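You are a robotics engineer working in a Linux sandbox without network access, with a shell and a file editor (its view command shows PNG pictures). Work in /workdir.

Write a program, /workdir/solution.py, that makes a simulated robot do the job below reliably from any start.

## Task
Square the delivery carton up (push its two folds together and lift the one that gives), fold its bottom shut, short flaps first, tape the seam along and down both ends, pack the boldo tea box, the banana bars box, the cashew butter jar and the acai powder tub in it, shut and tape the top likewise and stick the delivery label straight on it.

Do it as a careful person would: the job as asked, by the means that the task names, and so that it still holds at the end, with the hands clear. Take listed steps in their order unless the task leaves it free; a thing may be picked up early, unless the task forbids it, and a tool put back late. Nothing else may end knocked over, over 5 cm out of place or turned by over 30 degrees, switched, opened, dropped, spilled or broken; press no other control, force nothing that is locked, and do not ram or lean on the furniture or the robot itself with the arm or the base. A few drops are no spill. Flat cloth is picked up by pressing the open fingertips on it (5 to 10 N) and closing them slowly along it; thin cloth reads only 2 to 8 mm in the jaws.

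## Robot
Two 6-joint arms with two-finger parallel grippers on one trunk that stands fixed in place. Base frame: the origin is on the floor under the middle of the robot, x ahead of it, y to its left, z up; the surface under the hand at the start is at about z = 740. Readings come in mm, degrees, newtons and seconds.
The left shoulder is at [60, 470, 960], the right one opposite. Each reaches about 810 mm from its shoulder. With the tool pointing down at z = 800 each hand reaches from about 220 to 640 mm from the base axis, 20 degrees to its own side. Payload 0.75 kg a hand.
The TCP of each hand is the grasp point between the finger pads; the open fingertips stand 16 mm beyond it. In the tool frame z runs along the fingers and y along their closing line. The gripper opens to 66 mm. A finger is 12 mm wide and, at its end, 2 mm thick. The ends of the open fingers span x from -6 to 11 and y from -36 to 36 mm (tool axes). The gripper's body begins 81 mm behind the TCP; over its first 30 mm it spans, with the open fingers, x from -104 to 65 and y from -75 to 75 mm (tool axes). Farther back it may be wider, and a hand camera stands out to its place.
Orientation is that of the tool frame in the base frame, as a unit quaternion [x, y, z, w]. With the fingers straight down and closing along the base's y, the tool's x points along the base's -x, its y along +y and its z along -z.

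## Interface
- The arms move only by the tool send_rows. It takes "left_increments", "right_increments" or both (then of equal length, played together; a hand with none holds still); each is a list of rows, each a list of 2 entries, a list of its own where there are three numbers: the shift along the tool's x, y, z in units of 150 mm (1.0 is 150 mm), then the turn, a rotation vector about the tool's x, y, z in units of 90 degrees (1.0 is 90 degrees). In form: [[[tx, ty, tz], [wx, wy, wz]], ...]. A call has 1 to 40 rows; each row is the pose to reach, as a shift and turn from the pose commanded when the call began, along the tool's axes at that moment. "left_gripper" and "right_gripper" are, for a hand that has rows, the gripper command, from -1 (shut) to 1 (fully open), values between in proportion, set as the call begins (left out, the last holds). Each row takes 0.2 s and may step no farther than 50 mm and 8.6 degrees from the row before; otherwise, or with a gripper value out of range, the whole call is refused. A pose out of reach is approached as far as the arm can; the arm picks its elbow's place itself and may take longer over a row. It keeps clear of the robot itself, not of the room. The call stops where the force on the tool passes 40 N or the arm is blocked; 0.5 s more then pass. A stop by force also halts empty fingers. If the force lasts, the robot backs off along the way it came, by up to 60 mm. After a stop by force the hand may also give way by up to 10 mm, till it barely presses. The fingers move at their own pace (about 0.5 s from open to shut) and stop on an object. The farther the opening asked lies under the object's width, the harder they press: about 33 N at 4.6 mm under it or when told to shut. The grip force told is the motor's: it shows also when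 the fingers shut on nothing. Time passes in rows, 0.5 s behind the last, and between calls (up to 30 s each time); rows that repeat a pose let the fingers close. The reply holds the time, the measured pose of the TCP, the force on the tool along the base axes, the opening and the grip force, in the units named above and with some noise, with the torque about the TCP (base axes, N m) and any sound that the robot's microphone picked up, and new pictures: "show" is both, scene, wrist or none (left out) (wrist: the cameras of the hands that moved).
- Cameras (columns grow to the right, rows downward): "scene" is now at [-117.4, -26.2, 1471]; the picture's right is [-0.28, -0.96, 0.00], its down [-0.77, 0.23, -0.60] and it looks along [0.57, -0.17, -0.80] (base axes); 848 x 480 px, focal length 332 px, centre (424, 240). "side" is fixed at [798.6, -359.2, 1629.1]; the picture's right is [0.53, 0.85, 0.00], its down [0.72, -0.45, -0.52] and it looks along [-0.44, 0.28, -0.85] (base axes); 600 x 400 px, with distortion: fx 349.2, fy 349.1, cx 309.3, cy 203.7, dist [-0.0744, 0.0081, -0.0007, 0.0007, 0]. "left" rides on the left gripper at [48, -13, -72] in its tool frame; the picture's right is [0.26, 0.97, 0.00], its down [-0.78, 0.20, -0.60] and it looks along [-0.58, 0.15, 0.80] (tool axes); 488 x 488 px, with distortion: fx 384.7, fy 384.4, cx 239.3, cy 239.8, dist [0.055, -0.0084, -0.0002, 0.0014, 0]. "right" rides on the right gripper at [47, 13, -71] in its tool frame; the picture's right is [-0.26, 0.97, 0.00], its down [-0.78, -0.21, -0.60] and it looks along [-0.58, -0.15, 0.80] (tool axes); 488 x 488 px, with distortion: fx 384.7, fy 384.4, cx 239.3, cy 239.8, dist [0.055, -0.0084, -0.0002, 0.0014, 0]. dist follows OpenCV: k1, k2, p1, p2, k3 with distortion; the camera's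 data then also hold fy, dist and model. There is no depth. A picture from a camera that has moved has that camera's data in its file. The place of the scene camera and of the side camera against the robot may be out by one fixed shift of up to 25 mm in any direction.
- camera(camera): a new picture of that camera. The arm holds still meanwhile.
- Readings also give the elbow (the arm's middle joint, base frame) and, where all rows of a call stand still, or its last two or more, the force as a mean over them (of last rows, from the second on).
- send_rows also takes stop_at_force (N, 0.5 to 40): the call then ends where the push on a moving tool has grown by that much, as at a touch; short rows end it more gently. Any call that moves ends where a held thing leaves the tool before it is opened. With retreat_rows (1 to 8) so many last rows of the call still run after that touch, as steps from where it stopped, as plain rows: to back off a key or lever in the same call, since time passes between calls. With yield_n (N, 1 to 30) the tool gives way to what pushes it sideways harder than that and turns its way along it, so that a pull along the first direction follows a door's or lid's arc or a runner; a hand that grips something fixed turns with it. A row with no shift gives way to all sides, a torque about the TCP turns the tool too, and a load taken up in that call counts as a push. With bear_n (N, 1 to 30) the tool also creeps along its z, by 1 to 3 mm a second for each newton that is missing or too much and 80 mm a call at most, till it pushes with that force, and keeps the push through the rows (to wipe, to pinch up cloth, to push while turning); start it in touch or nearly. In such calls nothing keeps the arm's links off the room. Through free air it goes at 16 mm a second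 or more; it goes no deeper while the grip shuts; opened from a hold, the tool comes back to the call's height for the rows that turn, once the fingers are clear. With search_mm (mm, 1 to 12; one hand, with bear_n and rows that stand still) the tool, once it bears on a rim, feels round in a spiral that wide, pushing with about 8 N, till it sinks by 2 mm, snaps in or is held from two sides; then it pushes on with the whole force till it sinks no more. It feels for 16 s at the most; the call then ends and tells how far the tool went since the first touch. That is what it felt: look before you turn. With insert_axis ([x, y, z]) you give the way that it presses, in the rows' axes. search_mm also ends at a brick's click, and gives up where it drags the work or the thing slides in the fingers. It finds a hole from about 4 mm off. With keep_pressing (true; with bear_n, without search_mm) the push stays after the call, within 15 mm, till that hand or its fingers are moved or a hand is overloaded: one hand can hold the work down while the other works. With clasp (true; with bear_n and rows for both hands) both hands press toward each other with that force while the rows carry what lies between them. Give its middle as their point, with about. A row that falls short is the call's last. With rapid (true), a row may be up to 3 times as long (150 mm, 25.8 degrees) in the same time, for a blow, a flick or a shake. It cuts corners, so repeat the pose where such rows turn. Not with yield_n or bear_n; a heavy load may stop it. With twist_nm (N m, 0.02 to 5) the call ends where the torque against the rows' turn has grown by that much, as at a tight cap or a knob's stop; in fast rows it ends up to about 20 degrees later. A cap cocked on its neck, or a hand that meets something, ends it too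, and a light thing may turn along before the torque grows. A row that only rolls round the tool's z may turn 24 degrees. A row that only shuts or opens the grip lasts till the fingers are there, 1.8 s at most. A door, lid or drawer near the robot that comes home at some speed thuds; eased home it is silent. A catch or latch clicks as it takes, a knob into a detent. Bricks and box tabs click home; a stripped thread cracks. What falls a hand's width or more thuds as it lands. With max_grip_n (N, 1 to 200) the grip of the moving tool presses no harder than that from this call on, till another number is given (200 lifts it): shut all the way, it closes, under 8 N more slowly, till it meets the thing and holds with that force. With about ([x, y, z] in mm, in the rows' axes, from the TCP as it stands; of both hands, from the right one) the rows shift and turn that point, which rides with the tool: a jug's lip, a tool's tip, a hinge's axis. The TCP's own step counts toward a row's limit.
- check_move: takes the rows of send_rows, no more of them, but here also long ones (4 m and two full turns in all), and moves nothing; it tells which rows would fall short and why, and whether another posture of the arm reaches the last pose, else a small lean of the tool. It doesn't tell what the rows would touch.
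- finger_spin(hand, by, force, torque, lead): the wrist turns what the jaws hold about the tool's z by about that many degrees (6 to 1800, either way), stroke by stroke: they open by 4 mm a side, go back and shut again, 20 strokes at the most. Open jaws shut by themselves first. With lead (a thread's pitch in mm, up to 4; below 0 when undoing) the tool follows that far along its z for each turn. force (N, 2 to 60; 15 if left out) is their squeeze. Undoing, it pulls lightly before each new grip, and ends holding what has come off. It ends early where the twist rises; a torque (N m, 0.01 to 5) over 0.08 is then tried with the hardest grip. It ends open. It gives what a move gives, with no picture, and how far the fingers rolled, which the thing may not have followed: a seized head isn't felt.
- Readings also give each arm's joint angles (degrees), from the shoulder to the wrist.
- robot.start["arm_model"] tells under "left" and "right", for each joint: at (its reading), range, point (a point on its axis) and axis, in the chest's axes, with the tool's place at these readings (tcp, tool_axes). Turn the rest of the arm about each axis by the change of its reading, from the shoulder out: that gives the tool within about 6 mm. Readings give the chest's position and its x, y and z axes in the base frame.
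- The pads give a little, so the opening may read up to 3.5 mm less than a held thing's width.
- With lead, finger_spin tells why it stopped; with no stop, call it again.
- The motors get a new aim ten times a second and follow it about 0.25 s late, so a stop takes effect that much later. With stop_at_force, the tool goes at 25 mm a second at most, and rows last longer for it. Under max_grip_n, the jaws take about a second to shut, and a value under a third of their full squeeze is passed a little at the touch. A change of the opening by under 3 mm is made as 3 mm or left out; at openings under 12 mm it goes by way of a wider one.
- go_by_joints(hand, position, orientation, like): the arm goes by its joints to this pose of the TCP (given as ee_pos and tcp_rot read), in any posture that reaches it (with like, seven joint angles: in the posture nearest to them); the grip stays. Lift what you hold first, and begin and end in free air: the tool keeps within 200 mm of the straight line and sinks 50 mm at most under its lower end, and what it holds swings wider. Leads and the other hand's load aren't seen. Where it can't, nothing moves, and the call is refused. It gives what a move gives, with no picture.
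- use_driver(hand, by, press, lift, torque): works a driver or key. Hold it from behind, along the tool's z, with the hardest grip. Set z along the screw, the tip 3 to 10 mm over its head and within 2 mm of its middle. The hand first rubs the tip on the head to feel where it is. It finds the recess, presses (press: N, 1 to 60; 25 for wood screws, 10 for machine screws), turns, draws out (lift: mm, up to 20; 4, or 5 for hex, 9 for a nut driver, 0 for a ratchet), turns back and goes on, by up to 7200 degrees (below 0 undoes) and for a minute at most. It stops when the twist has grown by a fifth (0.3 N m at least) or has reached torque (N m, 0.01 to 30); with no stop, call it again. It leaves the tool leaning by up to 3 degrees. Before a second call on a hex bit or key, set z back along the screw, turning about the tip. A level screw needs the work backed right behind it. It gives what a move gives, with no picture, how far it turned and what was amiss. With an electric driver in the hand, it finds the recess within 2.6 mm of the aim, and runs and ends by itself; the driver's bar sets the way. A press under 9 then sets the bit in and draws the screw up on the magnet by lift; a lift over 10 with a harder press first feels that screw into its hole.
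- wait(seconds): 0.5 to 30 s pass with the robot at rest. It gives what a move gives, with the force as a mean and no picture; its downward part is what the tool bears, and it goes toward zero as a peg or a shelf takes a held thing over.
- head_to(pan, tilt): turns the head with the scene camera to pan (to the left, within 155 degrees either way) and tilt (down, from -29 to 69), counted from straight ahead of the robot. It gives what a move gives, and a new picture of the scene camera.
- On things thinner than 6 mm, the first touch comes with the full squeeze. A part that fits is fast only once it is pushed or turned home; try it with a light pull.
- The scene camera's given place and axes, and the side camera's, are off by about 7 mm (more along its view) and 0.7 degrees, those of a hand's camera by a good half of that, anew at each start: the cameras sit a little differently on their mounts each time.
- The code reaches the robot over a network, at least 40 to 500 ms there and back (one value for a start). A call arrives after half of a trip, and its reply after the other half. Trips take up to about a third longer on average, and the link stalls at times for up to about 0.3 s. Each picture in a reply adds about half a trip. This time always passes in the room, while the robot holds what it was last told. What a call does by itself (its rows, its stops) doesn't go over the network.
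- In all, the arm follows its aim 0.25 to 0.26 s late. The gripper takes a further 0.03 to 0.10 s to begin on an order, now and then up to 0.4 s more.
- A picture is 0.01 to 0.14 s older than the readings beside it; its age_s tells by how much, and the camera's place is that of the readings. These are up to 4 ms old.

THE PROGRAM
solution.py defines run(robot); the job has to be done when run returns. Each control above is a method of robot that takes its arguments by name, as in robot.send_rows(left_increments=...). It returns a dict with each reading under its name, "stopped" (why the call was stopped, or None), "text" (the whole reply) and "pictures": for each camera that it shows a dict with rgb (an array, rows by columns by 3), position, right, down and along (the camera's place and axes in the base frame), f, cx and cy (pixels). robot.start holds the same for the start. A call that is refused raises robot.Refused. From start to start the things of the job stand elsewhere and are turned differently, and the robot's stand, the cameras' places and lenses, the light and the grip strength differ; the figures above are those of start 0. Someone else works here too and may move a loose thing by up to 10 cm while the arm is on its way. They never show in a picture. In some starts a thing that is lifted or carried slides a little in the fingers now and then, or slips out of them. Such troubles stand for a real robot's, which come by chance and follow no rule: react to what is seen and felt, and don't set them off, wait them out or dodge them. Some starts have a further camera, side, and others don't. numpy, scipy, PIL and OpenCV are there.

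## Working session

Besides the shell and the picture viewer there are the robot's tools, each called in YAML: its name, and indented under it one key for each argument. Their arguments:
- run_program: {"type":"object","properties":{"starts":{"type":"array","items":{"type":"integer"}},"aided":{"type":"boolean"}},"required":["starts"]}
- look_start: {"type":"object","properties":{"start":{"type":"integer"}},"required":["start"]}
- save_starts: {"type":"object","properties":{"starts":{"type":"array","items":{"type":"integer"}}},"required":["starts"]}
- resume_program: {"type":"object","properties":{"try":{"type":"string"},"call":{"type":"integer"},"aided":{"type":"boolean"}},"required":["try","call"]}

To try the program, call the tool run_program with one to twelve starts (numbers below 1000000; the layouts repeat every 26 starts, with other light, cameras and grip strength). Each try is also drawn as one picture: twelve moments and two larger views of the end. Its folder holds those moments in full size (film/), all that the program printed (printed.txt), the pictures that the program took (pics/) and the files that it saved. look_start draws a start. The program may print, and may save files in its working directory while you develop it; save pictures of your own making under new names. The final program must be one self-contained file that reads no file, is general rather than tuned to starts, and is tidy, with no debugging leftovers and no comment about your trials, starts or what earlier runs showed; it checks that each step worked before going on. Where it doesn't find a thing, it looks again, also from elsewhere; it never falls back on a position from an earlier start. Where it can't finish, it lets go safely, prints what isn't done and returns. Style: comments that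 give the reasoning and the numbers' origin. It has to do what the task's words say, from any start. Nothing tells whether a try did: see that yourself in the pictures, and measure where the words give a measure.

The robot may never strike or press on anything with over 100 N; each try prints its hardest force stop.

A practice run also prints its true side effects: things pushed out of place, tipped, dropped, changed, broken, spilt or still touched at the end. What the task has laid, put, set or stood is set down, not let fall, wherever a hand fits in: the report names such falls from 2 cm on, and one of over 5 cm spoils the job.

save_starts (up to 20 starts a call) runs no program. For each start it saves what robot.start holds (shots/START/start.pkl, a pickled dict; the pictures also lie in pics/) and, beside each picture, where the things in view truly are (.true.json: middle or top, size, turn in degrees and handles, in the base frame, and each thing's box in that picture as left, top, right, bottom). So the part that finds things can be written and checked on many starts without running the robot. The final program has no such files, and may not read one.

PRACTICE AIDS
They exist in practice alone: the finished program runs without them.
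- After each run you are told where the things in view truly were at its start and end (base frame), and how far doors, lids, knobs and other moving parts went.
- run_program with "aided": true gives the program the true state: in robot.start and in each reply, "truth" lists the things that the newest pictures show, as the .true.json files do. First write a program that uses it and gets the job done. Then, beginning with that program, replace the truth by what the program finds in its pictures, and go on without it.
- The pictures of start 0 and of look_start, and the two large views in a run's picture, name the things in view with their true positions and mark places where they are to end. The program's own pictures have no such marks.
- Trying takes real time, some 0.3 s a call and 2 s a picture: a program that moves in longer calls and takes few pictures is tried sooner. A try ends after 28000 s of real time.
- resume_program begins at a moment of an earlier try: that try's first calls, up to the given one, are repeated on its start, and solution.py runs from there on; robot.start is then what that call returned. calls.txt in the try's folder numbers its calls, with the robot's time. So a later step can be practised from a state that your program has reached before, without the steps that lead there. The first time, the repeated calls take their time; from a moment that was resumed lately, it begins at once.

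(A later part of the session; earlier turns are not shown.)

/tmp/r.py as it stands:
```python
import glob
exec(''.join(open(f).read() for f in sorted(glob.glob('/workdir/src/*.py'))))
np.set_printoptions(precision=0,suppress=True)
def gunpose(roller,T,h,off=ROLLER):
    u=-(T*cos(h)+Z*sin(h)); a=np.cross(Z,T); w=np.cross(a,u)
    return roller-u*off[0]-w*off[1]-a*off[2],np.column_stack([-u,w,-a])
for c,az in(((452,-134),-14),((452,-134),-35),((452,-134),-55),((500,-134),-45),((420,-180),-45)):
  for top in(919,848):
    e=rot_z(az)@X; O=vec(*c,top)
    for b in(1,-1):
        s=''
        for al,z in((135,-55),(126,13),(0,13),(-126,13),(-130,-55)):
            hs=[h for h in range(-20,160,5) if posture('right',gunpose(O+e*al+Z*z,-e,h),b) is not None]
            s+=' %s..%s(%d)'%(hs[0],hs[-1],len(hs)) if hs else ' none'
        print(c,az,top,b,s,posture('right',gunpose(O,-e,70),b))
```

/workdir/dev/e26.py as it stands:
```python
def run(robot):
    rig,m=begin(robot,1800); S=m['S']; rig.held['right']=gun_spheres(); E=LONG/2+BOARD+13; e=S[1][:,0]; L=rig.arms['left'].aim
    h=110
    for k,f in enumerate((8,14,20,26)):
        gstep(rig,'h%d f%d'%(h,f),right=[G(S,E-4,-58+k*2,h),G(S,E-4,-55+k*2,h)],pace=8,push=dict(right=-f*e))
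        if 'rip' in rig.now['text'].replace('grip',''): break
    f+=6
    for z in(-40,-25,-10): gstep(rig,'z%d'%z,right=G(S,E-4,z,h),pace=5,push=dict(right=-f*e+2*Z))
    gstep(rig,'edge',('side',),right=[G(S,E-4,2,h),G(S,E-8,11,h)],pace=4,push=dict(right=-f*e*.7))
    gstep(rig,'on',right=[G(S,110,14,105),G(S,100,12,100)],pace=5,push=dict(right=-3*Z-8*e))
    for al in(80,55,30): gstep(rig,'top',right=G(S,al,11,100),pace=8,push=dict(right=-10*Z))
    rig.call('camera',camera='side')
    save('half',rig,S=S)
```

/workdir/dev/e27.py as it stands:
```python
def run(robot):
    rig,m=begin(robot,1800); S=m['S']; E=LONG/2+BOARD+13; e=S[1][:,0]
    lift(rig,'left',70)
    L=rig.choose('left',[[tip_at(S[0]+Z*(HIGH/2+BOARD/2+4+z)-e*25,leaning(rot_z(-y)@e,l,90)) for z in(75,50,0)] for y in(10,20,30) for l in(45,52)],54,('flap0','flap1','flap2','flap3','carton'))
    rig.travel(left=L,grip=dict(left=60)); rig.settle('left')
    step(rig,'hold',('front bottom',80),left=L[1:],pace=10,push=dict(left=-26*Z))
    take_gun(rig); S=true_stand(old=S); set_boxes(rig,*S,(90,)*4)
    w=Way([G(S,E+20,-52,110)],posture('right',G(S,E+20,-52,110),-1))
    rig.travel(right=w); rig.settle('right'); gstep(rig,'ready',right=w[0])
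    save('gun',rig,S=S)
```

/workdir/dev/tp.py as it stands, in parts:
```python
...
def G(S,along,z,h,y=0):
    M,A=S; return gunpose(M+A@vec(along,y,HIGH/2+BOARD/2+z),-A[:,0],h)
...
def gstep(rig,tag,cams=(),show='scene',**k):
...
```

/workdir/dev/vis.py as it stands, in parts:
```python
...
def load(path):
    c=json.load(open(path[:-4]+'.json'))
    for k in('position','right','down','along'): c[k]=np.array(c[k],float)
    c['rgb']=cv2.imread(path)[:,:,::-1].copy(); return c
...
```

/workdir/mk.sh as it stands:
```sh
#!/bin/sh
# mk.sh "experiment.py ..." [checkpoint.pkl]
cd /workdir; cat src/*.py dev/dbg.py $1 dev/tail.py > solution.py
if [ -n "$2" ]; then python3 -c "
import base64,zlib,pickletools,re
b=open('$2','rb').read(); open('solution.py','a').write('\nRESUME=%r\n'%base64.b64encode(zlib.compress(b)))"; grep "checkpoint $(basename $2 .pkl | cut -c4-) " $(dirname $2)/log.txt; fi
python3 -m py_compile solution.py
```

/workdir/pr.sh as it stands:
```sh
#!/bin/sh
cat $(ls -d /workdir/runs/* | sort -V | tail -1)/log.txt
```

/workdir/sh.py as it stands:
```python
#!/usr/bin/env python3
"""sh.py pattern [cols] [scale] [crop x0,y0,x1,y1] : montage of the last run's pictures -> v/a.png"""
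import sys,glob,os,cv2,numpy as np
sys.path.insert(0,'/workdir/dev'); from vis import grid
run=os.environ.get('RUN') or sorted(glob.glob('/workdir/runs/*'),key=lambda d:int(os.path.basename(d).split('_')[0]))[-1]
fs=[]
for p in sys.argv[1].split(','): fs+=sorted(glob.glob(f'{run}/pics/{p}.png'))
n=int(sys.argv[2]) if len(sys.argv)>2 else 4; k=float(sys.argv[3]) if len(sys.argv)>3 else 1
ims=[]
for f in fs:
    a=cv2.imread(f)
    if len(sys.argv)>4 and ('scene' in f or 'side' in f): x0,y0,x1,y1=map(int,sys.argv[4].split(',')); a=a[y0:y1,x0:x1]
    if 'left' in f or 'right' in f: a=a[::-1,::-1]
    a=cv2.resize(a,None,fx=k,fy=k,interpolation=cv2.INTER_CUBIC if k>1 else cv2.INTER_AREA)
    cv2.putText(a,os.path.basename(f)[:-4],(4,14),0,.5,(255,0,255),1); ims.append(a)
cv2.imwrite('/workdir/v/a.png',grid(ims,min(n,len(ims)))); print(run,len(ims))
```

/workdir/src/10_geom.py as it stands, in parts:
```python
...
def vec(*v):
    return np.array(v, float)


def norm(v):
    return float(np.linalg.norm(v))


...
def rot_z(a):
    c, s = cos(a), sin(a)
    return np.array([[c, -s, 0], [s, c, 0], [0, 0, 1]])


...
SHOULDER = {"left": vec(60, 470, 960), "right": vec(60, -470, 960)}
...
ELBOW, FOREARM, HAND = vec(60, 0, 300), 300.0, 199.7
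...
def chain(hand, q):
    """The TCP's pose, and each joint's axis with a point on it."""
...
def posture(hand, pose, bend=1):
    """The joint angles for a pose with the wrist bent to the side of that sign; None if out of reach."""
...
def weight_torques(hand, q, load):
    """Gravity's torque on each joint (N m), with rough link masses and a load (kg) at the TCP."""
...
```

resume_program:
  try: "050_start0"
  call: 72
  aided: true

```text
start 0: the program ran to its end; ended at 177 s after 1 calls; force stops 1, the hardest at 40 N; side effects: ord carton back bottom is still touched; ord carton front bottom is still touched; ord gun is still touched; picture: runs/051_start0/film.png
truly, at the start (base frame, mm): boldo tea box middle [259.0, 185.0, 770.0], turned 67.0 degrees; delivery carton inside top [339.0, -188.0, 818.0], turned -92.0 degrees; banana bars box middle [415.0, 50.0, 761.0], turned -15.0 degrees; cashew butter jar middle [389.0, 217.0, 773.0], turned 52.0 degrees; acai powder tub middle [558.0, -55.0, 777.0], turned 93.0 degrees; delivery label middle [535.0, 95.0, 815.0], turned -87.0 degrees; label feeder middle [561.0, 96.0, 777.0], turned -87.0 degrees; delivery carton back wall middle [379.0, -339.0, 751.0], turned to 178.0 degrees (shut 90.0, open 0.0); delivery carton back top flap middle [467.0, -342.0, 751.0], turned to 0.0 degrees (shut 90.0, open 0.0); delivery carton back bottom flap middle [290.0, -336.0, 751.0], turned to 0.0 degrees (shut 90.0, open 0.0); delivery carton left bottom flap middle [300.0, -152.0, 748.0], turned to 0.0 degrees (shut 90.0, open 0.0); delivery carton left wall middle [385.0, -154.0, 748.0], turned to 2.0 degrees (shut 90.0, open 0.0); delivery carton front top flap middle [472.0, -193.0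, 742.0], turned to 0.0 degrees (shut 90.0, open 0.0); delivery carton front bottom flap middle [295.0, -187.0, 742.0], turned to 0.0 degrees (shut 90.0, open 0.0); delivery carton left top flap middle [470.0, -157.0, 748.0], turned to 0.0 degrees (shut 90.0, open 0.0); leaflet middle [736.0, -259.0, 873.0], turned -87.0 degrees
truly, at the end (base frame, mm): delivery carton middle [472.0, -56.0, 866.0], turned 166.0 degrees; boldo tea box middle [259.0, 185.0, 770.0], turned 67.0 degrees; delivery carton inside top [453.0, -131.0, 911.0], turned 166.0 degrees; banana bars box middle [428.0, 299.0, 761.0], turned -15.0 degrees; cashew butter jar middle [389.0, 217.0, 773.0], turned 52.0 degrees; acai powder tub middle [600.0, -35.0, 777.0], turned 92.0 degrees; delivery label middle [535.0, 95.0, 815.0], turned -87.0 degrees; delivery carton front bottom flap middle [462.0, -93.0, 921.0], turned to 84.9 degrees (shut 90.0, open 0.0); delivery carton right bottom flap middle [382.0, -112.0, 914.0], turned to 89.4 degrees (shut 90.0, open 0.0); delivery carton back bottom flap middle [444.0, -168.0, 921.0], turned to 84.7 degrees (shut 90.0, open 0.0); green tape gun middle [681.0, -191.0, 967.0], turned 164.0 degrees; delivery carton left bottom flap middle [524.0, -149.0, 914.0], turned to 89.4 degrees (shut 90.0, open 0.0); delivery carton right wall middle [345.0, -103.0, 866.0], turned to 90.3 degrees (shut 90.0, open 0.0); delivery carton back wall middle [434.0, -205.0, 866.0], turned to 89.7 degrees (shut 90.0, open 0.0); delivery carton left wall middle [561.0, -159.0, 866.0], turned to 90.3 degrees (shut 90.0, open 0.0); delivery carton right top flap middle [345.0, -103.0, 782.0], turned to 0.0 degrees (shut 90.0, open 0.0)
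truly, parts that move: delivery carton back wall turns from 90 (shut) to 0 (open) degrees: 178 at the start, 88.4 to 178 on the way, 89.7 at the end; delivery carton back top flap turns from 90 (shut) to 0 (open) degrees: 0 at the start, 0 to 4.3 on the way, 0.1 at the end; delivery carton back bottom flap turns from 90 (shut) to 0 (open) degrees: 0 at the start, 0 to 90.3 on the way, 84.7 at the end; delivery carton left bottom flap turns from 90 (shut) to 0 (open) degrees: 0 at the start, 0 to 90 on the way, 89.4 at the end; delivery carton left wall turns from 90 (shut) to 0 (open) degrees: 2 at the start, 2 to 91.6 on the way, 90.3 at the end; delivery carton front top flap turns from 90 (shut) to 0 (open) degrees: 0 at the start, 0 to 0 on the way, 0 at the end; delivery carton front bottom flap turns from 90 (shut) to 0 (open) degrees: 0 at the start, 0 to 90.1 on the way, 84.9 at the end; delivery carton left top flap turns from 90 (shut) to 0 (open) degrees: 0 at the start, 0 to 0 on the way, 0 at the end
```

```bash
cd /workdir && ./pr.sh; ./sh.py '*side' 2 3 230,150,390,330
```

```text
  ! 73 send_rows ['stops so far: 1, the hardest at 40 N', 'stopped in row 3 (right hand): the force on the tool passed its limit at 40 N (the readings are from after the stop); the commanded pose is now the measured one'] stopped in row 3 (right hand): the force on the tool passed its limit at 40 N (the readings are from after the stop); the commanded pose is now the measured one
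<run_path>.Trouble: a move was stopped: stopped in row 3 (right hand): the force on the tool passed its limit at 40 N (the readings are from after the stop); the commanded pose is now the measured one
  File "solution.py", line 788, in run
  File "solution.py", line 776, in gstep
  File "solution.py", line 347, in move
  File "solution.py", line 309, in play
  File "solution.py", line 279, in lose_track

END calls 73 real 89Traceback (most recent call last):
  File "/workdir/./sh.py", line 16, in <module>
    cv2.imwrite('/workdir/v/a.png',grid(ims,min(n,len(ims)))); print(run,len(ims))
                                   ~~~~^^^^^^^^^^^^^^^^^^^^^
  File "/workdir/dev/vis.py", line 17, in grid
    h=max(i.shape[0] for i in ims); w=max(i.shape[1] for i in ims)
ValueError: max() iterable argument is empty
```

```bash
cd /workdir && cat >> /tmp/r.py <<'E'
for az in(-14,-25,-35,-45):
    e=rot_z(az)@X; O=vec(453,-131,919)
    print(az,[(h,round(norm(p-R[:,2]*HAND-SHOULDER['right']))) for h in(90,95,100,110,120,135) for p,R in[gunpose(O+e*128-55*Z,-e,h)]])
E
python3 /tmp/r.py | tail -4; cat runs/051_start0/calls.txt | tail -3
```

```text
-14 [(90, 518), (95, 532), (100, 545), (110, 571), (120, 594), (135, 623)]
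-25 [(90, 471), (95, 483), (100, 495), (110, 517), (120, 538), (135, 565)]
-35 [(90, 427), (95, 437), (100, 447), (110, 467), (120, 485), (135, 509)]
-45 [(90, 385), (95, 393), (100, 400), (110, 416), (120, 431), (135, 451)]
71 174.8 s send_rows
72 175.6 s send_rows
73 176.8 s send_rows
```

```bash
cd /workdir && ls runs/051_start0/film; python3 - <<'E'
import cv2,glob,numpy as np
fs=sorted(glob.glob('/workdir/runs/051_start0/film/*'))
a=[cv2.resize(cv2.imread(f)[0:300,270:780],None,fx=1.6,fy=1.6,interpolation=cv2.INTER_CUBIC) for f in(fs[0],fs[-1])]
cv2.imwrite('/workdir/v/a.png',np.vstack(a))
E
cat >> /tmp/r.py <<'E'
e=rot_z(-14)@X
for h in(90,100,110):
    q=posture('right',gunpose(vec(453,-131,919)+e*128-55*Z,-e,h),-1); (p,R),ax,pt=chain('right',q); J=np.vstack([np.cross(ax,p-pt).T/1000,ax.T]); print(q,np.round(np.linalg.norm(np.linalg.inv(J.T)[:3],axis=0),1).tolist())
E
python3 /tmp/r.py | tail -3
```

```text
00_140s.png
01_149s.png
02_149s.png
03_158s.png
04_158s.png
05_168s.png
06_168s.png
07_176s.png
08_176s.png
09_177s.png
10_177s.png
11_177s.png
[  12.   38.   74.  -80.  -66. -114.] [2.0, 3.7, 6.4, 1.9, 1.9, 4.1]
[ 11.  45.  63. -82. -67. -99.] [1.9, 4.2, 7.6, 1.9, 1.8, 4.6]
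[  9.  52.  51. -84. -67. -84.] [1.8, 5.2, 9.8, 2.2, 1.8, 5.7]
```

View /workdir/v/a.png

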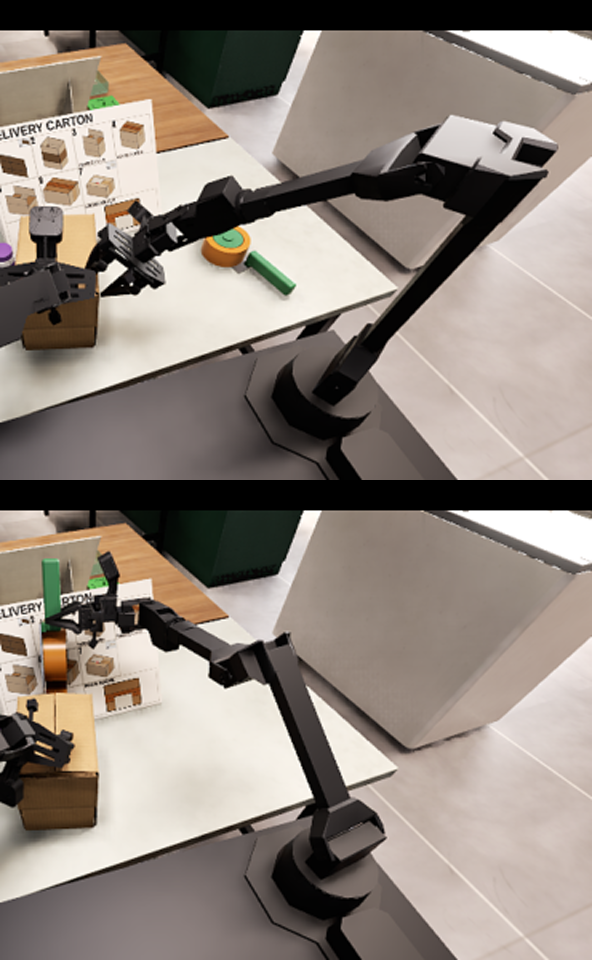

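```bash
cd /workdir && sed -i 's/    h=110/    h=95; gstep(rig,"h",right=G(S,E+15,-55,h),pace=3)/' dev/e26.py && ./mk.sh "dev/fl.py dev/tp.py dev/e26.py" runs/050_start0/ck_gun.pkl && ./dry.py
```

```text
== checkpoint gun call 72 t 175.6 real 91
== checkpoint half call 86 t 24.200000000000003 real 0
END calls 86 real 0
```

resume_program:
  try: "050_start0"
  call: 72
  aided: true

```text
start 0: the program ran to its end; ended at 177 s after 1 calls; force stops 1, the hardest at 40 N; side effects: ord carton back bottom is still touched; ord carton front bottom is still touched; ord gun is still touched; picture: runs/052_start0/film.png
truly, at the start (base frame, mm): boldo tea box middle [259.0, 185.0, 770.0], turned 67.0 degrees; delivery carton inside top [339.0, -188.0, 818.0], turned -92.0 degrees; banana bars box middle [415.0, 50.0, 761.0], turned -15.0 degrees; cashew butter jar middle [389.0, 217.0, 773.0], turned 52.0 degrees; acai powder tub middle [558.0, -55.0, 777.0], turned 93.0 degrees; delivery label middle [535.0, 95.0, 815.0], turned -87.0 degrees; label feeder middle [561.0, 96.0, 777.0], turned -87.0 degrees; delivery carton back wall middle [379.0, -339.0, 751.0], turned to 178.0 degrees (shut 90.0, open 0.0); delivery carton back top flap middle [467.0, -342.0, 751.0], turned to 0.0 degrees (shut 90.0, open 0.0); delivery carton back bottom flap middle [290.0, -336.0, 751.0], turned to 0.0 degrees (shut 90.0, open 0.0); delivery carton left bottom flap middle [300.0, -152.0, 748.0], turned to 0.0 degrees (shut 90.0, open 0.0); delivery carton left wall middle [385.0, -154.0, 748.0], turned to 2.0 degrees (shut 90.0, open 0.0); delivery carton front top flap middle [472.0, -193.0, 742.0], turned to 0.0 degrees (shut 90.0, open 0.0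); delivery carton front bottom flap middle [295.0, -187.0, 742.0], turned to 0.0 degrees (shut 90.0, open 0.0); delivery carton left top flap middle [470.0, -157.0, 748.0], turned to 0.0 degrees (shut 90.0, open 0.0); leaflet middle [736.0, -259.0, 873.0], turned -87.0 degrees
truly, at the end (base frame, mm): boldo tea box middle [259.0, 185.0, 770.0], turned 67.0 degrees; delivery carton inside top [453.0, -131.0, 911.0], turned 166.0 degrees; banana bars box middle [428.0, 299.0, 761.0], turned -15.0 degrees; cashew butter jar middle [389.0, 217.0, 773.0], turned 52.0 degrees; acai powder tub middle [600.0, -35.0, 777.0], turned 92.0 degrees; delivery label middle [535.0, 95.0, 815.0], turned -87.0 degrees; delivery carton right bottom flap middle [382.0, -112.0, 914.0], turned to 89.4 degrees (shut 90.0, open 0.0); delivery carton front bottom flap middle [462.0, -93.0, 920.0], turned to 85.0 degrees (shut 90.0, open 0.0); delivery carton back bottom flap middle [444.0, -168.0, 921.0], turned to 84.9 degrees (shut 90.0, open 0.0); green tape gun middle [685.0, -194.0, 972.0], turned 163.0 degrees; delivery carton left bottom flap middle [524.0, -149.0, 914.0], turned to 89.4 degrees (shut 90.0, open 0.0); delivery carton right wall middle [345.0, -103.0, 866.0], turned to 90.3 degrees (shut 90.0, open 0.0); delivery carton back wall middle [434.0, -205.0, 866.0], turned to 89.7 degrees (shut 90.0, open 0.0); delivery carton left wall middle [561.0, -159.0, 866.0], turned to 90.3 degrees (shut 90.0, open 0.0); delivery carton right top flap middle [345.0, -103.0, 782.0], turned to 0.0 degrees (shut 90.0, open 0.0); delivery carton back top flap middle [434.0, -205.0, 778.0], turned to 0.1 degrees (shut 90.0, open 0.0)
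truly, parts that move: delivery carton back wall turns from 90 (shut) to 0 (open) degrees: 178 at the start, 89.7 to 178 on the way, 89.7 at the end; delivery carton back top flap turns from 90 (shut) to 0 (open) degrees: 0 at the start, 0 to 0.1 on the way, 0.1 at the end; delivery carton back bottom flap turns from 90 (shut) to 0 (open) degrees: 0 at the start, 0 to 90.3 on the way, 84.9 at the end; delivery carton left bottom flap turns from 90 (shut) to 0 (open) degrees: 0 at the start, 0 to 90 on the way, 89.4 at the end; delivery carton left wall turns from 90 (shut) to 0 (open) degrees: 2 at the start, 2 to 90.3 on the way, 90.3 at the end; delivery carton front top flap turns from 90 (shut) to 0 (open) degrees: 0 at the start, 0 to 0 on the way, 0 at the end; delivery carton front bottom flap turns from 90 (shut) to 0 (open) degrees: 0 at the start, 0 to 90.1 on the way, 85 at the end; delivery carton left top flap turns from 90 (shut) to 0 (open) degrees: 0 at the start, 0 to 0 on the way, 0 at the end
```

```bash
cd /workdir && ./pr.sh; ./sh.py '*side' 2 3 230,150,390,330
```

```text
  ! 73 send_rows ['stops so far: 1, the hardest at 40 N', 'stopped in row 3 (right hand): the force on the tool passed its limit at 40 N (the readings are from after the stop); the commanded pose is now the measured one'] stopped in row 3 (right hand): the force on the tool passed its limit at 40 N (the readings are from after the stop); the commanded pose is now the measured one
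<run_path>.Trouble: a move was stopped: stopped in row 3 (right hand): the force on the tool passed its limit at 40 N (the readings are from after the stop); the commanded pose is now the measured one
  File "solution.py", line 786, in run
  File "solution.py", line 776, in gstep
  File "solution.py", line 347, in move
  File "solution.py", line 309, in play
  File "solution.py", line 279, in lose_track

END calls 73 real 9Traceback (most recent call last):
  File "/workdir/./sh.py", line 16, in <module>
    cv2.imwrite('/workdir/v/a.png',grid(ims,min(n,len(ims)))); print(run,len(ims))
                                   ~~~~^^^^^^^^^^^^^^^^^^^^^
  File "/workdir/dev/vis.py", line 17, in grid
    h=max(i.shape[0] for i in ims); w=max(i.shape[1] for i in ims)
ValueError: max() iterable argument is empty
```

```bash
cd /workdir && cat > /tmp/f.py <<'E'
import glob,pickle
exec(''.join(open(f).read() for f in sorted(glob.glob('/workdir/src/*.py'))))
np.set_printoptions(precision=2,suppress=True,linewidth=150)
D=pickle.load(open('data/cal0.pkl','rb')); print(type(D),len(D),type(D[0]), D[0].keys() if isinstance(D[0],dict) else [type(x) for x in D[0]])
E
python3 /tmp/f.py; cat dev/sfm.py dev/ba.py dev/fit.py; ls -la data
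```

```text
<class 'list'> 72 <class 'tuple'> [<class 'str'>, <class 'numpy.ndarray'>, <class 'dict'>]
exec(open('/workdir/dev/lib0.py').read())
import sys,itertools
log=pickle.load(open(sys.argv[1],'rb'))
sift=cv2.SIFT_create(1200,contrastThreshold=0.02)
F=[]
for h,q,r in log:
    c=r['pictures'][h]; im=cv2.imdecode(c['rgb'],1); g=cv2.cvtColor(im,cv2.COLOR_RGB2GRAY)
    k,d=sift.detectAndCompute(g,None); uv=np.array([p.pt for p in k])
    K=np.array([[c['f'],0,c['cx']],[0,c['fy'],c['cy']],[0,0,1]])
    xy=cv2.undistortPoints(uv[:,None]+0.25,K,c['dist'])[:,0]
    d=np.sqrt(d/d.sum(1,keepdims=True)); F.append((xy,d.astype(np.float32),np.column_stack([c['right'],c['down'],c['along']]),c['position']))
par={}
def find(a):
    while par.setdefault(a,a)!=a: par[a]=par[par[a]]; a=par[a]
    return a
npair=0
for i,j in itertools.combinations(range(len(F)),2):
    S=F[i][1]@F[j][1].T; b=S.argmax(1); s1=S.max(1); back=S.argmax(0); S[np.arange(len(b)),b]=-1; s2=S.max(1)
    ok=np.where((np.sqrt(np.maximum(2-2*s1,0))<0.75*np.sqrt(2-2*s2))&(back[b]==np.arange(len(b))))[0]
    if len(ok)<15: continue
    a=np.c_[F[i][0][ok],np.ones(len(ok))]@F[i][2].T; c=np.c_[F[j][0][b[ok]],np.ones(len(ok))]@F[j][2].T
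    E,m=cv2.findEssentialMat(F[i][0][ok],F[j][0][b[ok]],np.eye(3),cv2.RANSAC,0.999,1/385)
    if m is None or m.sum()<15: continue
    npair+=1
    for k in ok[m[:,0]>0]: par[find((i,k))]=find((j,b[k]))
tr={}
for a in list(par): tr.setdefault(find(a),[]).append(a)
tracks=[[(i,F[i][0][k]) for i,k in t] for t in tr.values() if len(t)>=4 and len(set(i for i,k in t))==len(t)]
print(npair,len(tracks),np.bincount([i for t in tracks for i,_ in t],minlength=len(F)))
pickle.dump(tracks,open(sys.argv[1]+'.tr','wb'))
exec(open('/workdir/dev/lib0.py').read())
import sys
from scipy.sparse import coo_matrix,diags
from scipy.sparse.linalg import spsolve
log=pickle.load(open(sys.argv[1],'rb')); tracks=pickle.load(open(sys.argv[1]+'.tr','rb'))
R0=np.array([Rot.from_matrix(np.column_stack([r['pictures'][h][k] for k in('right','down','along')])).as_matrix() for h,q,r in log]); P0=np.array([r['pictures'][h]['position'] for h,q,r in log])
R=R0.copy();P=P0.copy(); N=len(R)
def tri(t):
    A=np.zeros((3,3));b=np.zeros(3)
    for i,xy in t:
        d=unit(R[i]@[*xy,1]); M=np.eye(3)-np.outer(d,d); A+=M;b+=M@P[i]
    X=np.linalg.solve(A+1e-9*np.eye(3),b)
    e=[(R[i].T@(X-P[i])) for i,_ in t]
    if min(v[2] for v in e)<80: return X,9
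    return X,np.median([np.linalg.norm(v[:2]/v[2]-xy) for v,(i,xy) in zip(e,t)])
def skew(v):
    o=np.zeros(len(v)); return np.array([[o,-v[:,2],v[:,1]],[v[:,2],o,-v[:,0]],[-v[:,1],v[:,0],o]]).transpose(2,0,1)
for thr,sc in((.1,10),(.02,2),(.004,.7)):
    T=[(t,tri(t)) for t in tracks]; T=[(t,X) for t,(X,e) in T if e<thr]
    X=np.array([x for _,x in T]); ci=np.array([i for t,_ in T for i,_ in t]); pi=np.array([k for k,(t,_) in enumerate(T) for _ in t]); ob=np.array([xy for t,_ in T for _,xy in t]); M=len(ci)
    for it in range(10):
        d=X[pi]-P[ci]; v=np.einsum('nji,nj->ni',R[ci],d); v[:,2]=np.maximum(v[:,2],20); e=(v[:,:2]/v[:,2:]-ob)*385
        w=1/np.sqrt(1+(e**2).sum(1)/sc**2)
        J=np.zeros((M,2,3)); J[:,0,0]=J[:,1,1]=1/v[:,2]; J[:,:,2]=-v[:,:2]/v[:,2:]**2; J=J*385*w[:,None,None]@R[ci].transpose(0,2,1)
        JJ=np.concatenate([-J,J@skew(d),J],2); cols=np.c_[ci[:,None]*6+np.arange(6),N*6+pi[:,None]*3+np.arange(3)]
        A=coo_matrix((JJ.ravel(),(np.repeat(np.arange(2*M),9),np.repeat(cols,2,0).ravel())),shape=(2*M,N*6+3*len(X))).tocsr()
        pw=np.r_[np.tile([1/100.]*3+[1/.06**2]*3,N)*0.05,np.full(3*len(X),1e-6)]
        pr=np.r_[np.c_[P-P0,Rot.from_matrix(R@R0.transpose(0,2,1)).as_rotvec()].ravel(),np.zeros(3*len(X))]
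        s=-spsolve((A.T@A+diags(pw)).tocsc(),A.T@(e*w[:,None]).ravel()+pw*pr,permc_spec='MMD_AT_PLUS_A')
        c=s[:6*N].reshape(N,6); P+=c[:,:3]; R=Rot.from_rotvec(c[:,3:]).as_matrix()@R; X+=s[6*N:].reshape(-1,3)
    print(len(X),np.median(np.linalg.norm(e,axis=1)))
cnt=np.bincount(ci[np.linalg.norm(e,axis=1)<1],minlength=N)
pickle.dump((R,P,R0,P0,cnt,X),open(sys.argv[1]+'.ba','wb'))
for i in range(0,N,3): print(log[i][0],log[i][1],P[i]-P0[i],ang(R[i]@R0[i].T),cnt[i])
exec(open('/workdir/dev/lib0.py').read())
import sys
from scipy.optimize import least_squares
np.set_printoptions(precision=2)
log=pickle.load(open(sys.argv[1],'rb')); R,P,R0,P0,cnt,X=pickle.load(open(sys.argv[1]+'.ba','rb'))
def tau(h,q):
    p,Rt,ax,pt=chain(h,q); ms=[(0.8,(pt[1]+pt[2])/2,2),(0.9,(pt[2]+pt[3])/2,3),(0.8,pt[3]+Rt@[-5,0,85],6)]
    return np.array([sum(m*9.81e-3*np.cross(c-pt[j],[0,0,-1])@ax[j] for m,c,n in ms if j<n) for j in range(6)])
D=[]
for i,(h,qc,r) in enumerate(log):
    if cnt[i]<30: continue
    Rt=Rot.from_quat(r[h+'_tcp_rot']).as_matrix(); pt=np.array(r[h+'_ee_pos']); q=six(r[h+'_joint angles']); p,Rf=fk(h,q)
    D.append((i,h,q,tau(h,q),Rf.T@(P0[i]-p),Rf.T@R0[i],q-qc))
def res(x,mode):
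    G=rv(x[:3]); out=[]
    for i,h,q,t,mp,mR,e in D:
        y=x[7:].reshape(2,-1)[int(h=='right')]
        d=y[:6].copy()
        if 'c' in mode: d+=y[12:18]*t
        if 'b' in mode: d+=y[18:24]*np.tanh(t/0.1)
        if 'e' in mode: d+=y[24:30]*np.tanh(e/0.1)
        if 's' in mode: d+=y[30:36]*np.sin(np.radians(q))+y[36:42]*np.cos(np.radians(q))
        if 'g' in mode: d+=y[42:48]*q/100
        p,Rt=fk(h,q+d); pc=p+Rt@(mp+y[6:9]); Rc=Rt@rv(y[9:12])@mR
        out+=list((G@(P[i]-[400,0,900])*(1+x[6]/100)+[400,0,900]+x[3:6]-pc))+list(ang(G@R[i]@Rc.T)*7)
    return np.r_[out,x*0.1]
for mode in('',):
    s=least_squares(res,np.zeros(7+96),args=(mode,),method='lm',max_nfev=600); e=res(s.x,mode)[:6*len(D)].reshape(-1,6)
    print(mode,'rms pos',e[:,:3].std(0),'ang',e[:,3:].std(0)/7,'gauge',s.x[:7])
    for y in s.x[7:].reshape(2,-1): print('   ',*[v for v in y.reshape(-1,6) if np.abs(v).max()>1e-4])
total 17948
drwxr-xr-x  2 agent agent    4096 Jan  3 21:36 .
drwxr-xr-x 11 agent agent    4096 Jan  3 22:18 ..
-rw-r--r--  1 agent agent 7590512 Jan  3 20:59 cal0.pkl
-rw-r--r--  1 agent agent   48234 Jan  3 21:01 cal0.pkl.ba
-rw-r--r--  1 agent agent  621805 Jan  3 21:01 cal0.pkl.tr
-rw-r--r--  1 agent agent 4289564 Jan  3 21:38 gun.pkl
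-rw-r--r--  1 agent agent 2144869 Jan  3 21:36 gun0.pkl
-rw-r--r--  1 agent agent 3665090 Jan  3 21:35 hand.pkl
```

```bash
cd /workdir && cat >> /tmp/f.py <<'E'
rows=[]
for h,qc,r in D:
    q=np.delete(vec(*r[h+'_joint angles']),2); (p,R),ax,pt=chain(h,q); J=np.vstack([np.cross(ax,p-pt).T/1000,ax.T])
    rows.append((J.T@np.r_[r[h+'_ft_force'],r[h+'_moment']],weight_torques(h,q,0),q-qc,h=='left'))
T,W,E,Lh=(np.array(a) for a in zip(*rows))
for side in(0,1):
  for j in range(6):
    m=Lh==side; A=np.c_[E[m,j],W[m,j],np.ones(m.sum())]; c=np.linalg.lstsq(A,T[m,j],rcond=None)[0]
    print(side,j,'tau = %.2f*err %+.2f*W %+.2f'%tuple(c),'res %.2f'%(T[m,j]-A@c).std(),' |tau| pct',np.percentile(np.abs(T[m,j]),[25,50,75,100]),'W',np.abs(W[m,j]).min().round(1),np.abs(W[m,j]).max().round(1),'fit',np.polyfit(np.abs(W[m,j])+1e-9*np.arange(m.sum()),np.abs(T[m,j]),1) if j in(1,2) else '')
E
python3 /tmp/f.py
```

```text
<class 'list'> 72 <class 'tuple'> [<class 'str'>, <class 'numpy.ndarray'>, <class 'dict'>]
0 0 tau = 0.62*err +0.00*W -0.21 res 0.89  |tau| pct [0.15 0.32 1.07 2.28] W 0.0 0.0 fit 
0 1 tau = 1.46*err +0.15*W -1.87 res 0.85  |tau| pct [0.25 0.95 1.58 2.42] W 3.0 8.6 fit [0.08 0.56]
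0 2 tau = 4.34*err -1.18*W +2.66 res 0.82  |tau| pct [1.46 1.99 2.82 3.66] W 1.7 4.0 fit [ 0.82 -0.83]
0 3 tau = 0.07*err +0.23*W +0.10 res 0.44  |tau| pct [0.2  0.37 0.55 0.93] W 0.0 0.5 fit 
0 4 tau = -2.02*err -0.10*W -0.03 res 1.18  |tau| pct [0.31 1.2  1.73 2.46] W 0.0 0.6 fit 
0 5 tau = -0.03*err -0.00*W -0.00 res 0.05  |tau| pct [0.03 0.04 0.06 0.12] W 0.0 0.0 fit 
1 0 tau = 1.19*err +0.00*W -0.36 res 0.89  |tau| pct [0.28 0.59 1.22 2.28] W 0.0 0.0 fit 
1 1 tau = 1.17*err -0.05*W -0.53 res 0.78  |tau| pct [0.38 0.62 1.17 3.07] W 2.6 8.6 fit [0.05 0.6 ]
1 2 tau = 4.43*err -1.14*W +2.85 res 0.93  |tau| pct [1.12 1.9  2.42 3.38] W 2.7 4.1 fit [ 1.48 -3.36]
1 3 tau = 0.03*err +0.38*W +0.08 res 0.35  |tau| pct [0.18 0.34 0.42 0.76] W 0.0 0.6 fit 
1 4 tau = -2.08*err +1.41*W +0.00 res 1.19  |tau| pct [0.67 1.07 1.52 2.62] W 0.0 0.5 fit 
1 5 tau = 0.04*err -0.00*W +0.00 res 0.06  |tau| pct [0.03 0.05 0.07 0.11] W 0.0 0.0 fit 
```

```bash
cd /workdir && cat > /tmp/f.py <<'E'
import glob,pickle
exec(''.join(open(f).read() for f in sorted(glob.glob('/workdir/src/*.py'))))
np.set_printoptions(precision=2,suppress=True,linewidth=150)
D=pickle.load(open('data/cal0.pkl','rb')); last={}; rows=[]
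for h,qc,r in D:
    q=np.delete(vec(*r[h+'_joint angles']),2); (p,R),ax,pt=chain(h,q); F=vec(*r[h+'_ft_force'])
    if h in last: rows.append((h,q,F,np.sign(qc-last[h])*(np.abs(qc-last[h])>1),weight_torques(h,q,0)))
    last[h]=qc
for name in('wrist3','tcp3','pinv','full'):
    A=[];b=[]
    for h,q,F,s,W in rows:
        (p,R),ax,pt=chain(h,q); Jv=np.cross(ax,p-pt).T/1000
        M={'wrist3':lambda:np.c_[np.linalg.inv(np.cross(ax,pt[3]-pt)[:3]/1000),np.zeros((3,3))],'tcp3':lambda:np.c_[np.linalg.inv(Jv.T[:3]),np.zeros((3,3))],'pinv':lambda:np.linalg.pinv(Jv.T),'full':lambda:np.linalg.inv(np.vstack([Jv,ax.T]).T)[:3]}[name]()
        A.append(np.c_[M*s,(M*s*np.abs(W))[:,1:3],(M*W)[:,1:3]]); b.append(F)
    A=np.vstack(A);b=np.concatenate(b); c=np.linalg.lstsq(A,b,rcond=1e-6)[0]; print(name,c,'res',(b-A@c).std(),'of',b.std())
S=sorted((round(norm(chain(h,q)[2][3]-SHOULDER[h])),round(norm(F))) for h,q,F,s,W in rows); print(S[::2])
E
python3 /tmp/f.py
```

```text
wrist3 [-0.1  -0.41 -0.34 -0.   -0.    0.   -0.21 -0.22  0.1   0.02] res 1.0356928424010803 of 5.099124107792108
tcp3 [-0.11  0.4   1.01  0.   -0.    0.   -0.28 -0.66  0.08 -0.  ] res 2.2726352077719136 of 5.099124107792108
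pinv [-0.19  1.07  1.38 -0.4   0.31  0.   -0.44 -0.99  0.11 -0.02] res 2.481543532801814 of 5.099124107792108
full [-0.08 -0.46 -0.5  -0.04 -0.19 -0.01 -0.2  -0.16  0.09  0.02] res 0.9808007019591081 of 5.099124107792108
[(200, 8), (253, 8), (274, 1), (296, 11), (321, 6), (332, 8), (342, 9), (345, 10), (354, 11), (361, 6), (376, 4), (377, 3), (382, 10), (385, 10), (390, 3), (396, 5), (403, 5), (411, 8), (414, 8), (417, 10), (420, 10), (429, 2), (430, 12), (436, 4), (454, 10), (456, 9), (457, 11), (464, 5), (471, 11), (476, 5), (482, 6), (485, 5), (499, 12), (514, 16), (542, 13)]
```

```bash
cd /workdir
python3 - <<'E'
s=open('/workdir/dev/e27.py').read().replace('-52,110','-52,93').replace('E+20','E+15')
t=open('/workdir/dev/e26.py').read().split('\n',2)[2].replace('; gstep(rig,"h",right=G(S,E+15,-55,h),pace=3)','')
open('/workdir/dev/e27.py','w').write(s+t)
E
./mk.sh "dev/fl.py dev/tp.py dev/e27.py" runs/045_start0/ck_shut.pkl && ./dry.py
```

```text
== checkpoint shut call 57 t 141.0 real 99
  chose left [5] of 6 gap 45 [  62.   40.   53.  -22.   38. -152.]
  chose right [0] of 1 gap 7 [-22.  18. 106.   0.  56. 145.]
== checkpoint gun call 68 t 31.400000000000002 real 0
== checkpoint half call 81 t 51.000000000000014 real 0
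END calls 81 real 0
```

resume_program:
  try: "045_start0"
  call: 57
  aided: true

```text
start 0: the program ran to its end; ended at 192 s after 28 calls; force stops 0; side effects: ord carton back bottom is still touched; ord carton front bottom is still touched; ord gun is still touched; picture: runs/053_start0/film.png
truly, at the start (base frame, mm): boldo tea box middle [259.0, 185.0, 770.0], turned 67.0 degrees; delivery carton inside top [339.0, -188.0, 818.0], turned -92.0 degrees; banana bars box middle [415.0, 50.0, 761.0], turned -15.0 degrees; cashew butter jar middle [389.0, 217.0, 773.0], turned 52.0 degrees; acai powder tub middle [558.0, -55.0, 777.0], turned 93.0 degrees; delivery label middle [535.0, 95.0, 815.0], turned -87.0 degrees; label feeder middle [561.0, 96.0, 777.0], turned -87.0 degrees; delivery carton back wall middle [379.0, -339.0, 751.0], turned to 178.0 degrees (shut 90.0, open 0.0); delivery carton back top flap middle [467.0, -342.0, 751.0], turned to 0.0 degrees (shut 90.0, open 0.0); delivery carton back bottom flap middle [290.0, -336.0, 751.0], turned to 0.0 degrees (shut 90.0, open 0.0); delivery carton left bottom flap middle [300.0, -152.0, 748.0], turned to 0.0 degrees (shut 90.0, open 0.0); delivery carton left wall middle [385.0, -154.0, 748.0], turned to 2.0 degrees (shut 90.0, open 0.0); delivery carton front top flap middle [472.0, -193.0, 742.0], turned to 0.0 degrees (shut 90.0, open 0.0); delivery carton front bottom flap middle [295.0, -187.0, 742.0], turned to 0.0 degrees (shut 90.0, open 0.0); delivery carton left top flap middle [470.0, -157.0, 748.0], turned to 0.0 degrees (shut 90.0, open 0.0); leaflet middle [736.0, -259.0, 873.0], turned -87.0 degrees
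truly, at the end (base frame, mm): boldo tea box middle [259.0, 185.0, 770.0], turned 67.0 degrees; delivery carton inside top [452.0, -130.0, 911.0], turned 166.0 degrees; banana bars box middle [428.0, 299.0, 761.0], turned -15.0 degrees; cashew butter jar middle [389.0, 217.0, 773.0], turned 52.0 degrees; acai powder tub middle [600.0, -35.0, 777.0], turned 92.0 degrees; delivery label middle [535.0, 95.0, 815.0], turned -87.0 degrees; delivery carton right bottom flap middle [381.0, -112.0, 913.0], turned to 90.0 degrees (shut 90.0, open 0.0); delivery carton front bottom flap middle [462.0, -93.0, 917.0], turned to 90.3 degrees (shut 90.0, open 0.0); delivery carton back bottom flap middle [444.0, -168.0, 917.0], turned to 90.3 degrees (shut 90.0, open 0.0); green tape gun middle [554.0, -159.0, 1060.0], turned 165.0 degrees; delivery carton right wall middle [344.0, -103.0, 866.0], turned to 90.3 degrees (shut 90.0, open 0.0); delivery carton left bottom flap middle [524.0, -149.0, 913.0], turned to 90.0 degrees (shut 90.0, open 0.0); delivery carton back wall middle [434.0, -205.0, 866.0], turned to 89.7 degrees (shut 90.0, open 0.0); delivery carton left wall middle [561.0, -158.0, 866.0], turned to 90.3 degrees (shut 90.0, open 0.0); delivery carton right top flap middle [344.0, -103.0, 782.0], turned to 0.0 degrees (shut 90.0, open 0.0); delivery carton back top flap middle [434.0, -205.0, 778.0], turned to 0.3 degrees (shut 90.0, open 0.0)
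truly, parts that move: delivery carton back wall turns from 90 (shut) to 0 (open) degrees: 178 at the start, 88.4 to 178 on the way, 89.7 at the end; delivery carton back top flap turns from 90 (shut) to 0 (open) degrees: 0 at the start, 0 to 4.3 on the way, 0.3 at the end; delivery carton back bottom flap turns from 90 (shut) to 0 (open) degrees: 0 at the start, 0 to 90.3 on the way, 90.3 at the end; delivery carton left bottom flap turns from 90 (shut) to 0 (open) degrees: 0 at the start, 0 to 90 on the way, 90 at the end; delivery carton left wall turns from 90 (shut) to 0 (open) degrees: 2 at the start, 2 to 91.6 on the way, 90.3 at the end; delivery carton front top flap turns from 90 (shut) to 0 (open) degrees: 0 at the start, 0 to 0 on the way, 0 at the end; delivery carton front bottom flap turns from 90 (shut) to 0 (open) degrees: 0 at the start, 0 to 90.3 on the way, 90.3 at the end; delivery carton left top flap turns from 90 (shut) to 0 (open) degrees: 0 at the start, 0 to 0 on the way, 0 at the end
```

```bash
cd /workdir && ./pr.sh; ./sh.py '*side' 2 3 230,150,390,330
```

```text
  hold L #62 t153 miss [2,5,-4] F [1,-3,20] o 59.7
  TRUE  in[453, -130, 911] y166 C[472, -56, 866] y166 tilt90 W=90 B:l90,r90,f89,b90 T:l?,r0,f?,b0 
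ready #73 aim [142,0,-52] hand [140,1,-49] true [145,2,-47] tw 1 dr 1 F [20,10,-9] Mz 0.09 o 21.7 | C [454,-130,919] [0,0,-14] Lmiss [1,5,-4] flaps [90,90]
== checkpoint gun call 73 t 176.2 real 91
h95 f8 #74 aim [124,0,-55] hand [123,7,-51] true [127,8,-49] tw 1 dr 1 F [20,9,-8] Mz -0.40 o 21.7 | C [452,-130,919] [0,0,-14] Lmiss [1,5,-4] flaps [90,90]
  ! 75 send_rows ['heard: rip'] None
h95 f14 #75 aim [124,0,-53] hand [122,7,-49] true [126,9,-47] tw 1 dr 1 F [18,7,-9] Mz -0.61 o 21.7 | C [452,-130,919] [0,0,-14] Lmiss [1,5,-4] flaps [90,90]
  ! 76 send_rows ['heard: rip'] None
z-40 #76 aim [124,0,-40] hand [118,14,-37] true [127,15,-36] tw 2 dr 1 F [7,1,-11] Mz -0.80 o 21.9 | C [452,-130,919] [0,0,-14] Lmiss [1,5,-4] flaps [90,90]
z-25 #77 aim [124,0,-25] hand [118,15,-23] true [126,14,-21] tw 2 dr 0 F [8,1,-11] Mz -0.79 o 21.9 | C [452,-130,919] [0,0,-14] Lmiss [1,5,-4] flaps [90,90]
  ! 78 send_rows ['heard: rip'] None
z-10 #78 aim [124,0,-10] hand [118,14,-7] true [126,15,-6] tw 2 dr 0 F [8,1,-11] Mz -0.81 o 21.9 | C [452,-130,919] [0,0,-14] Lmiss [1,5,-4] flaps [90,90]
  ! 79 send_rows ['heard: rip'] None
edge #80 aim [120,0,11] hand [93,18,14] true [97,18,15] tw 1 dr 1 F [18,11,-6] Mz 0.12 o 21.7 | C [452,-130,919] [0,0,-14] Lmiss [1,5,-4] flaps [90,90]
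on #81 aim [101,0,12] hand [84,8,11] true [87,8,13] tw 0 dr 1 F [18,9,-5] Mz 0.01 o 21.7 | C [452,-130,919] [0,0,-14] Lmiss [1,5,-4] flaps [90,90]
  ! 82 send_rows ['heard: rip'] None
top #82 aim [81,0,11] hand [79,0,11] true [81,1,13] tw 0 dr 1 F [16,7,0] Mz 0.23 o 21.7 | C [452,-130,919] [0,0,-14] Lmiss [1,5,-4] flaps [90,90]
  ! 83 send_rows ['heard: rip'] None
top #83 aim [56,0,11] hand [54,-1,11] true [55,-2,13] tw -0 dr 0 F [14,7,0] Mz 0.28 o 21.7 | C [452,-130,919] [0,0,-14] Lmiss [1,5,-4] flaps [90,90]
  ! 84 send_rows ['heard: rip'] None
top #84 aim [31,0,11] hand [27,-2,11] true [29,-2,13] tw 0 dr 0 F [12,6,-1] Mz 0.22 o 21.7 | C [452,-130,919] [0,0,-14] Lmiss [1,5,-4] flaps [90,90]
== checkpoint half call 85 t 191.8 real 153
END calls 85 real 153
/workdir/runs/053_start0 2
```

View /workdir/v/a.png

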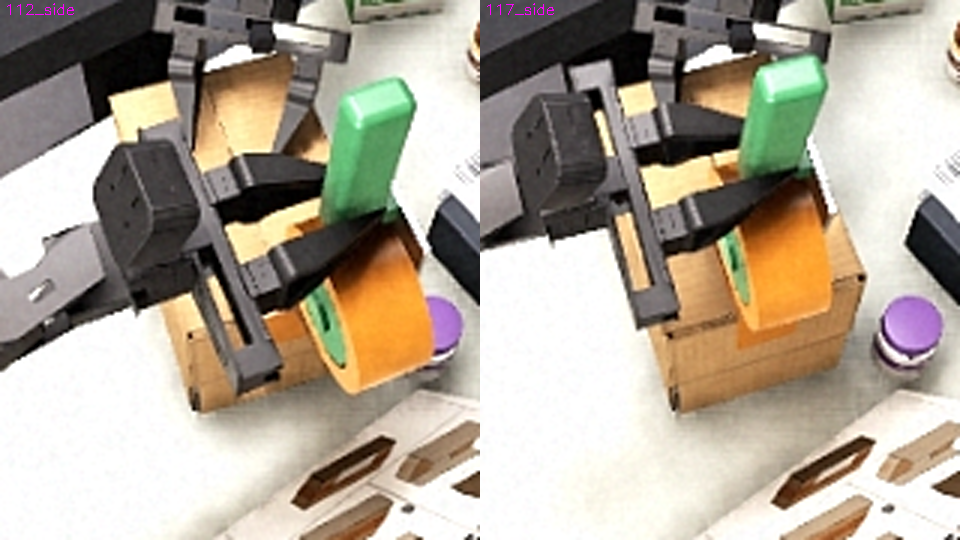

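```bash
cd /workdir; cat > /tmp/f.py <<'E'
import glob,pickle
exec(''.join(open(f).read() for f in sorted(glob.glob('/workdir/src/*.py'))))
np.set_printoptions(precision=2,suppress=True,linewidth=150)
D=pickle.load(open('data/cal0.pkl','rb')); rows=[]
for h,qc,r in D:
    q=np.delete(vec(*r[h+'_joint angles']),2); (p,R),ax,pt=chain(h,q)
    rows.append((np.r_[np.cross(ax,pt[3]-pt)[:3]/1000@r[h+'_ft_force'],ax[3:]@r[h+'_moment']],weight_torques(h,q,0),q-qc,h=='left'))
T,W,E,Lh=(np.array(a) for a in zip(*rows))
for side in(0,1):
  for j in range(6):
    m=Lh==side; A=np.c_[T[m,j],W[m,j],np.ones(m.sum())]; c=np.linalg.lstsq(A,E[m,j],rcond=None)[0]
    print(side,j,'err = %.3f*tau %+.3f*W %+.2f'%tuple(c),'res %.3f of %.3f'%((E[m,j]-A@c).std(),E[m,j].std()),' |tau| pct',np.percentile(np.abs(T[m,j]),[25,50,75,100]))
E
python3 /tmp/f.py
```

```text
0 0 err = 0.285*tau +0.000*W +0.00 res 0.166 of 0.184  |tau| pct [0.08 0.16 0.27 0.71]
0 1 err = 0.381*tau +0.041*W +0.50 res 0.165 of 0.608  |tau| pct [1.15 1.6  1.94 3.09]
0 2 err = 0.359*tau +0.133*W -0.19 res 0.150 of 0.499  |tau| pct [1.06 1.22 1.45 1.96]
0 3 err = 2.185*tau +0.628*W -0.02 res 0.190 of 0.452  |tau| pct [0.1  0.12 0.14 0.18]
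0 4 err = 1.048*tau +0.280*W +0.07 res 0.152 of 0.293  |tau| pct [0.2  0.23 0.25 0.27]
0 5 err = -0.759*tau +0.000*W -0.02 res 0.295 of 0.298  |tau| pct [0.03 0.04 0.06 0.12]
1 0 err = 0.257*tau +0.000*W +0.03 res 0.118 of 0.133  |tau| pct [0.06 0.17 0.27 0.65]
1 1 err = 0.410*tau +0.108*W +0.10 res 0.162 of 0.658  |tau| pct [1.01 1.44 1.88 2.97]
1 2 err = 0.351*tau +0.142*W -0.28 res 0.139 of 0.413  |tau| pct [0.83 1.09 1.22 1.71]
1 3 err = 1.702*tau +0.722*W -0.07 res 0.279 of 0.391  |tau| pct [0.09 0.11 0.12 0.17]
1 4 err = 1.019*tau +0.309*W +0.13 res 0.121 of 0.366  |tau| pct [0.26 0.29 0.3  0.34]
1 5 err = 1.357*tau -0.000*W -0.01 res 0.322 of 0.332  |tau| pct [0.03 0.05 0.07 0.11]
```

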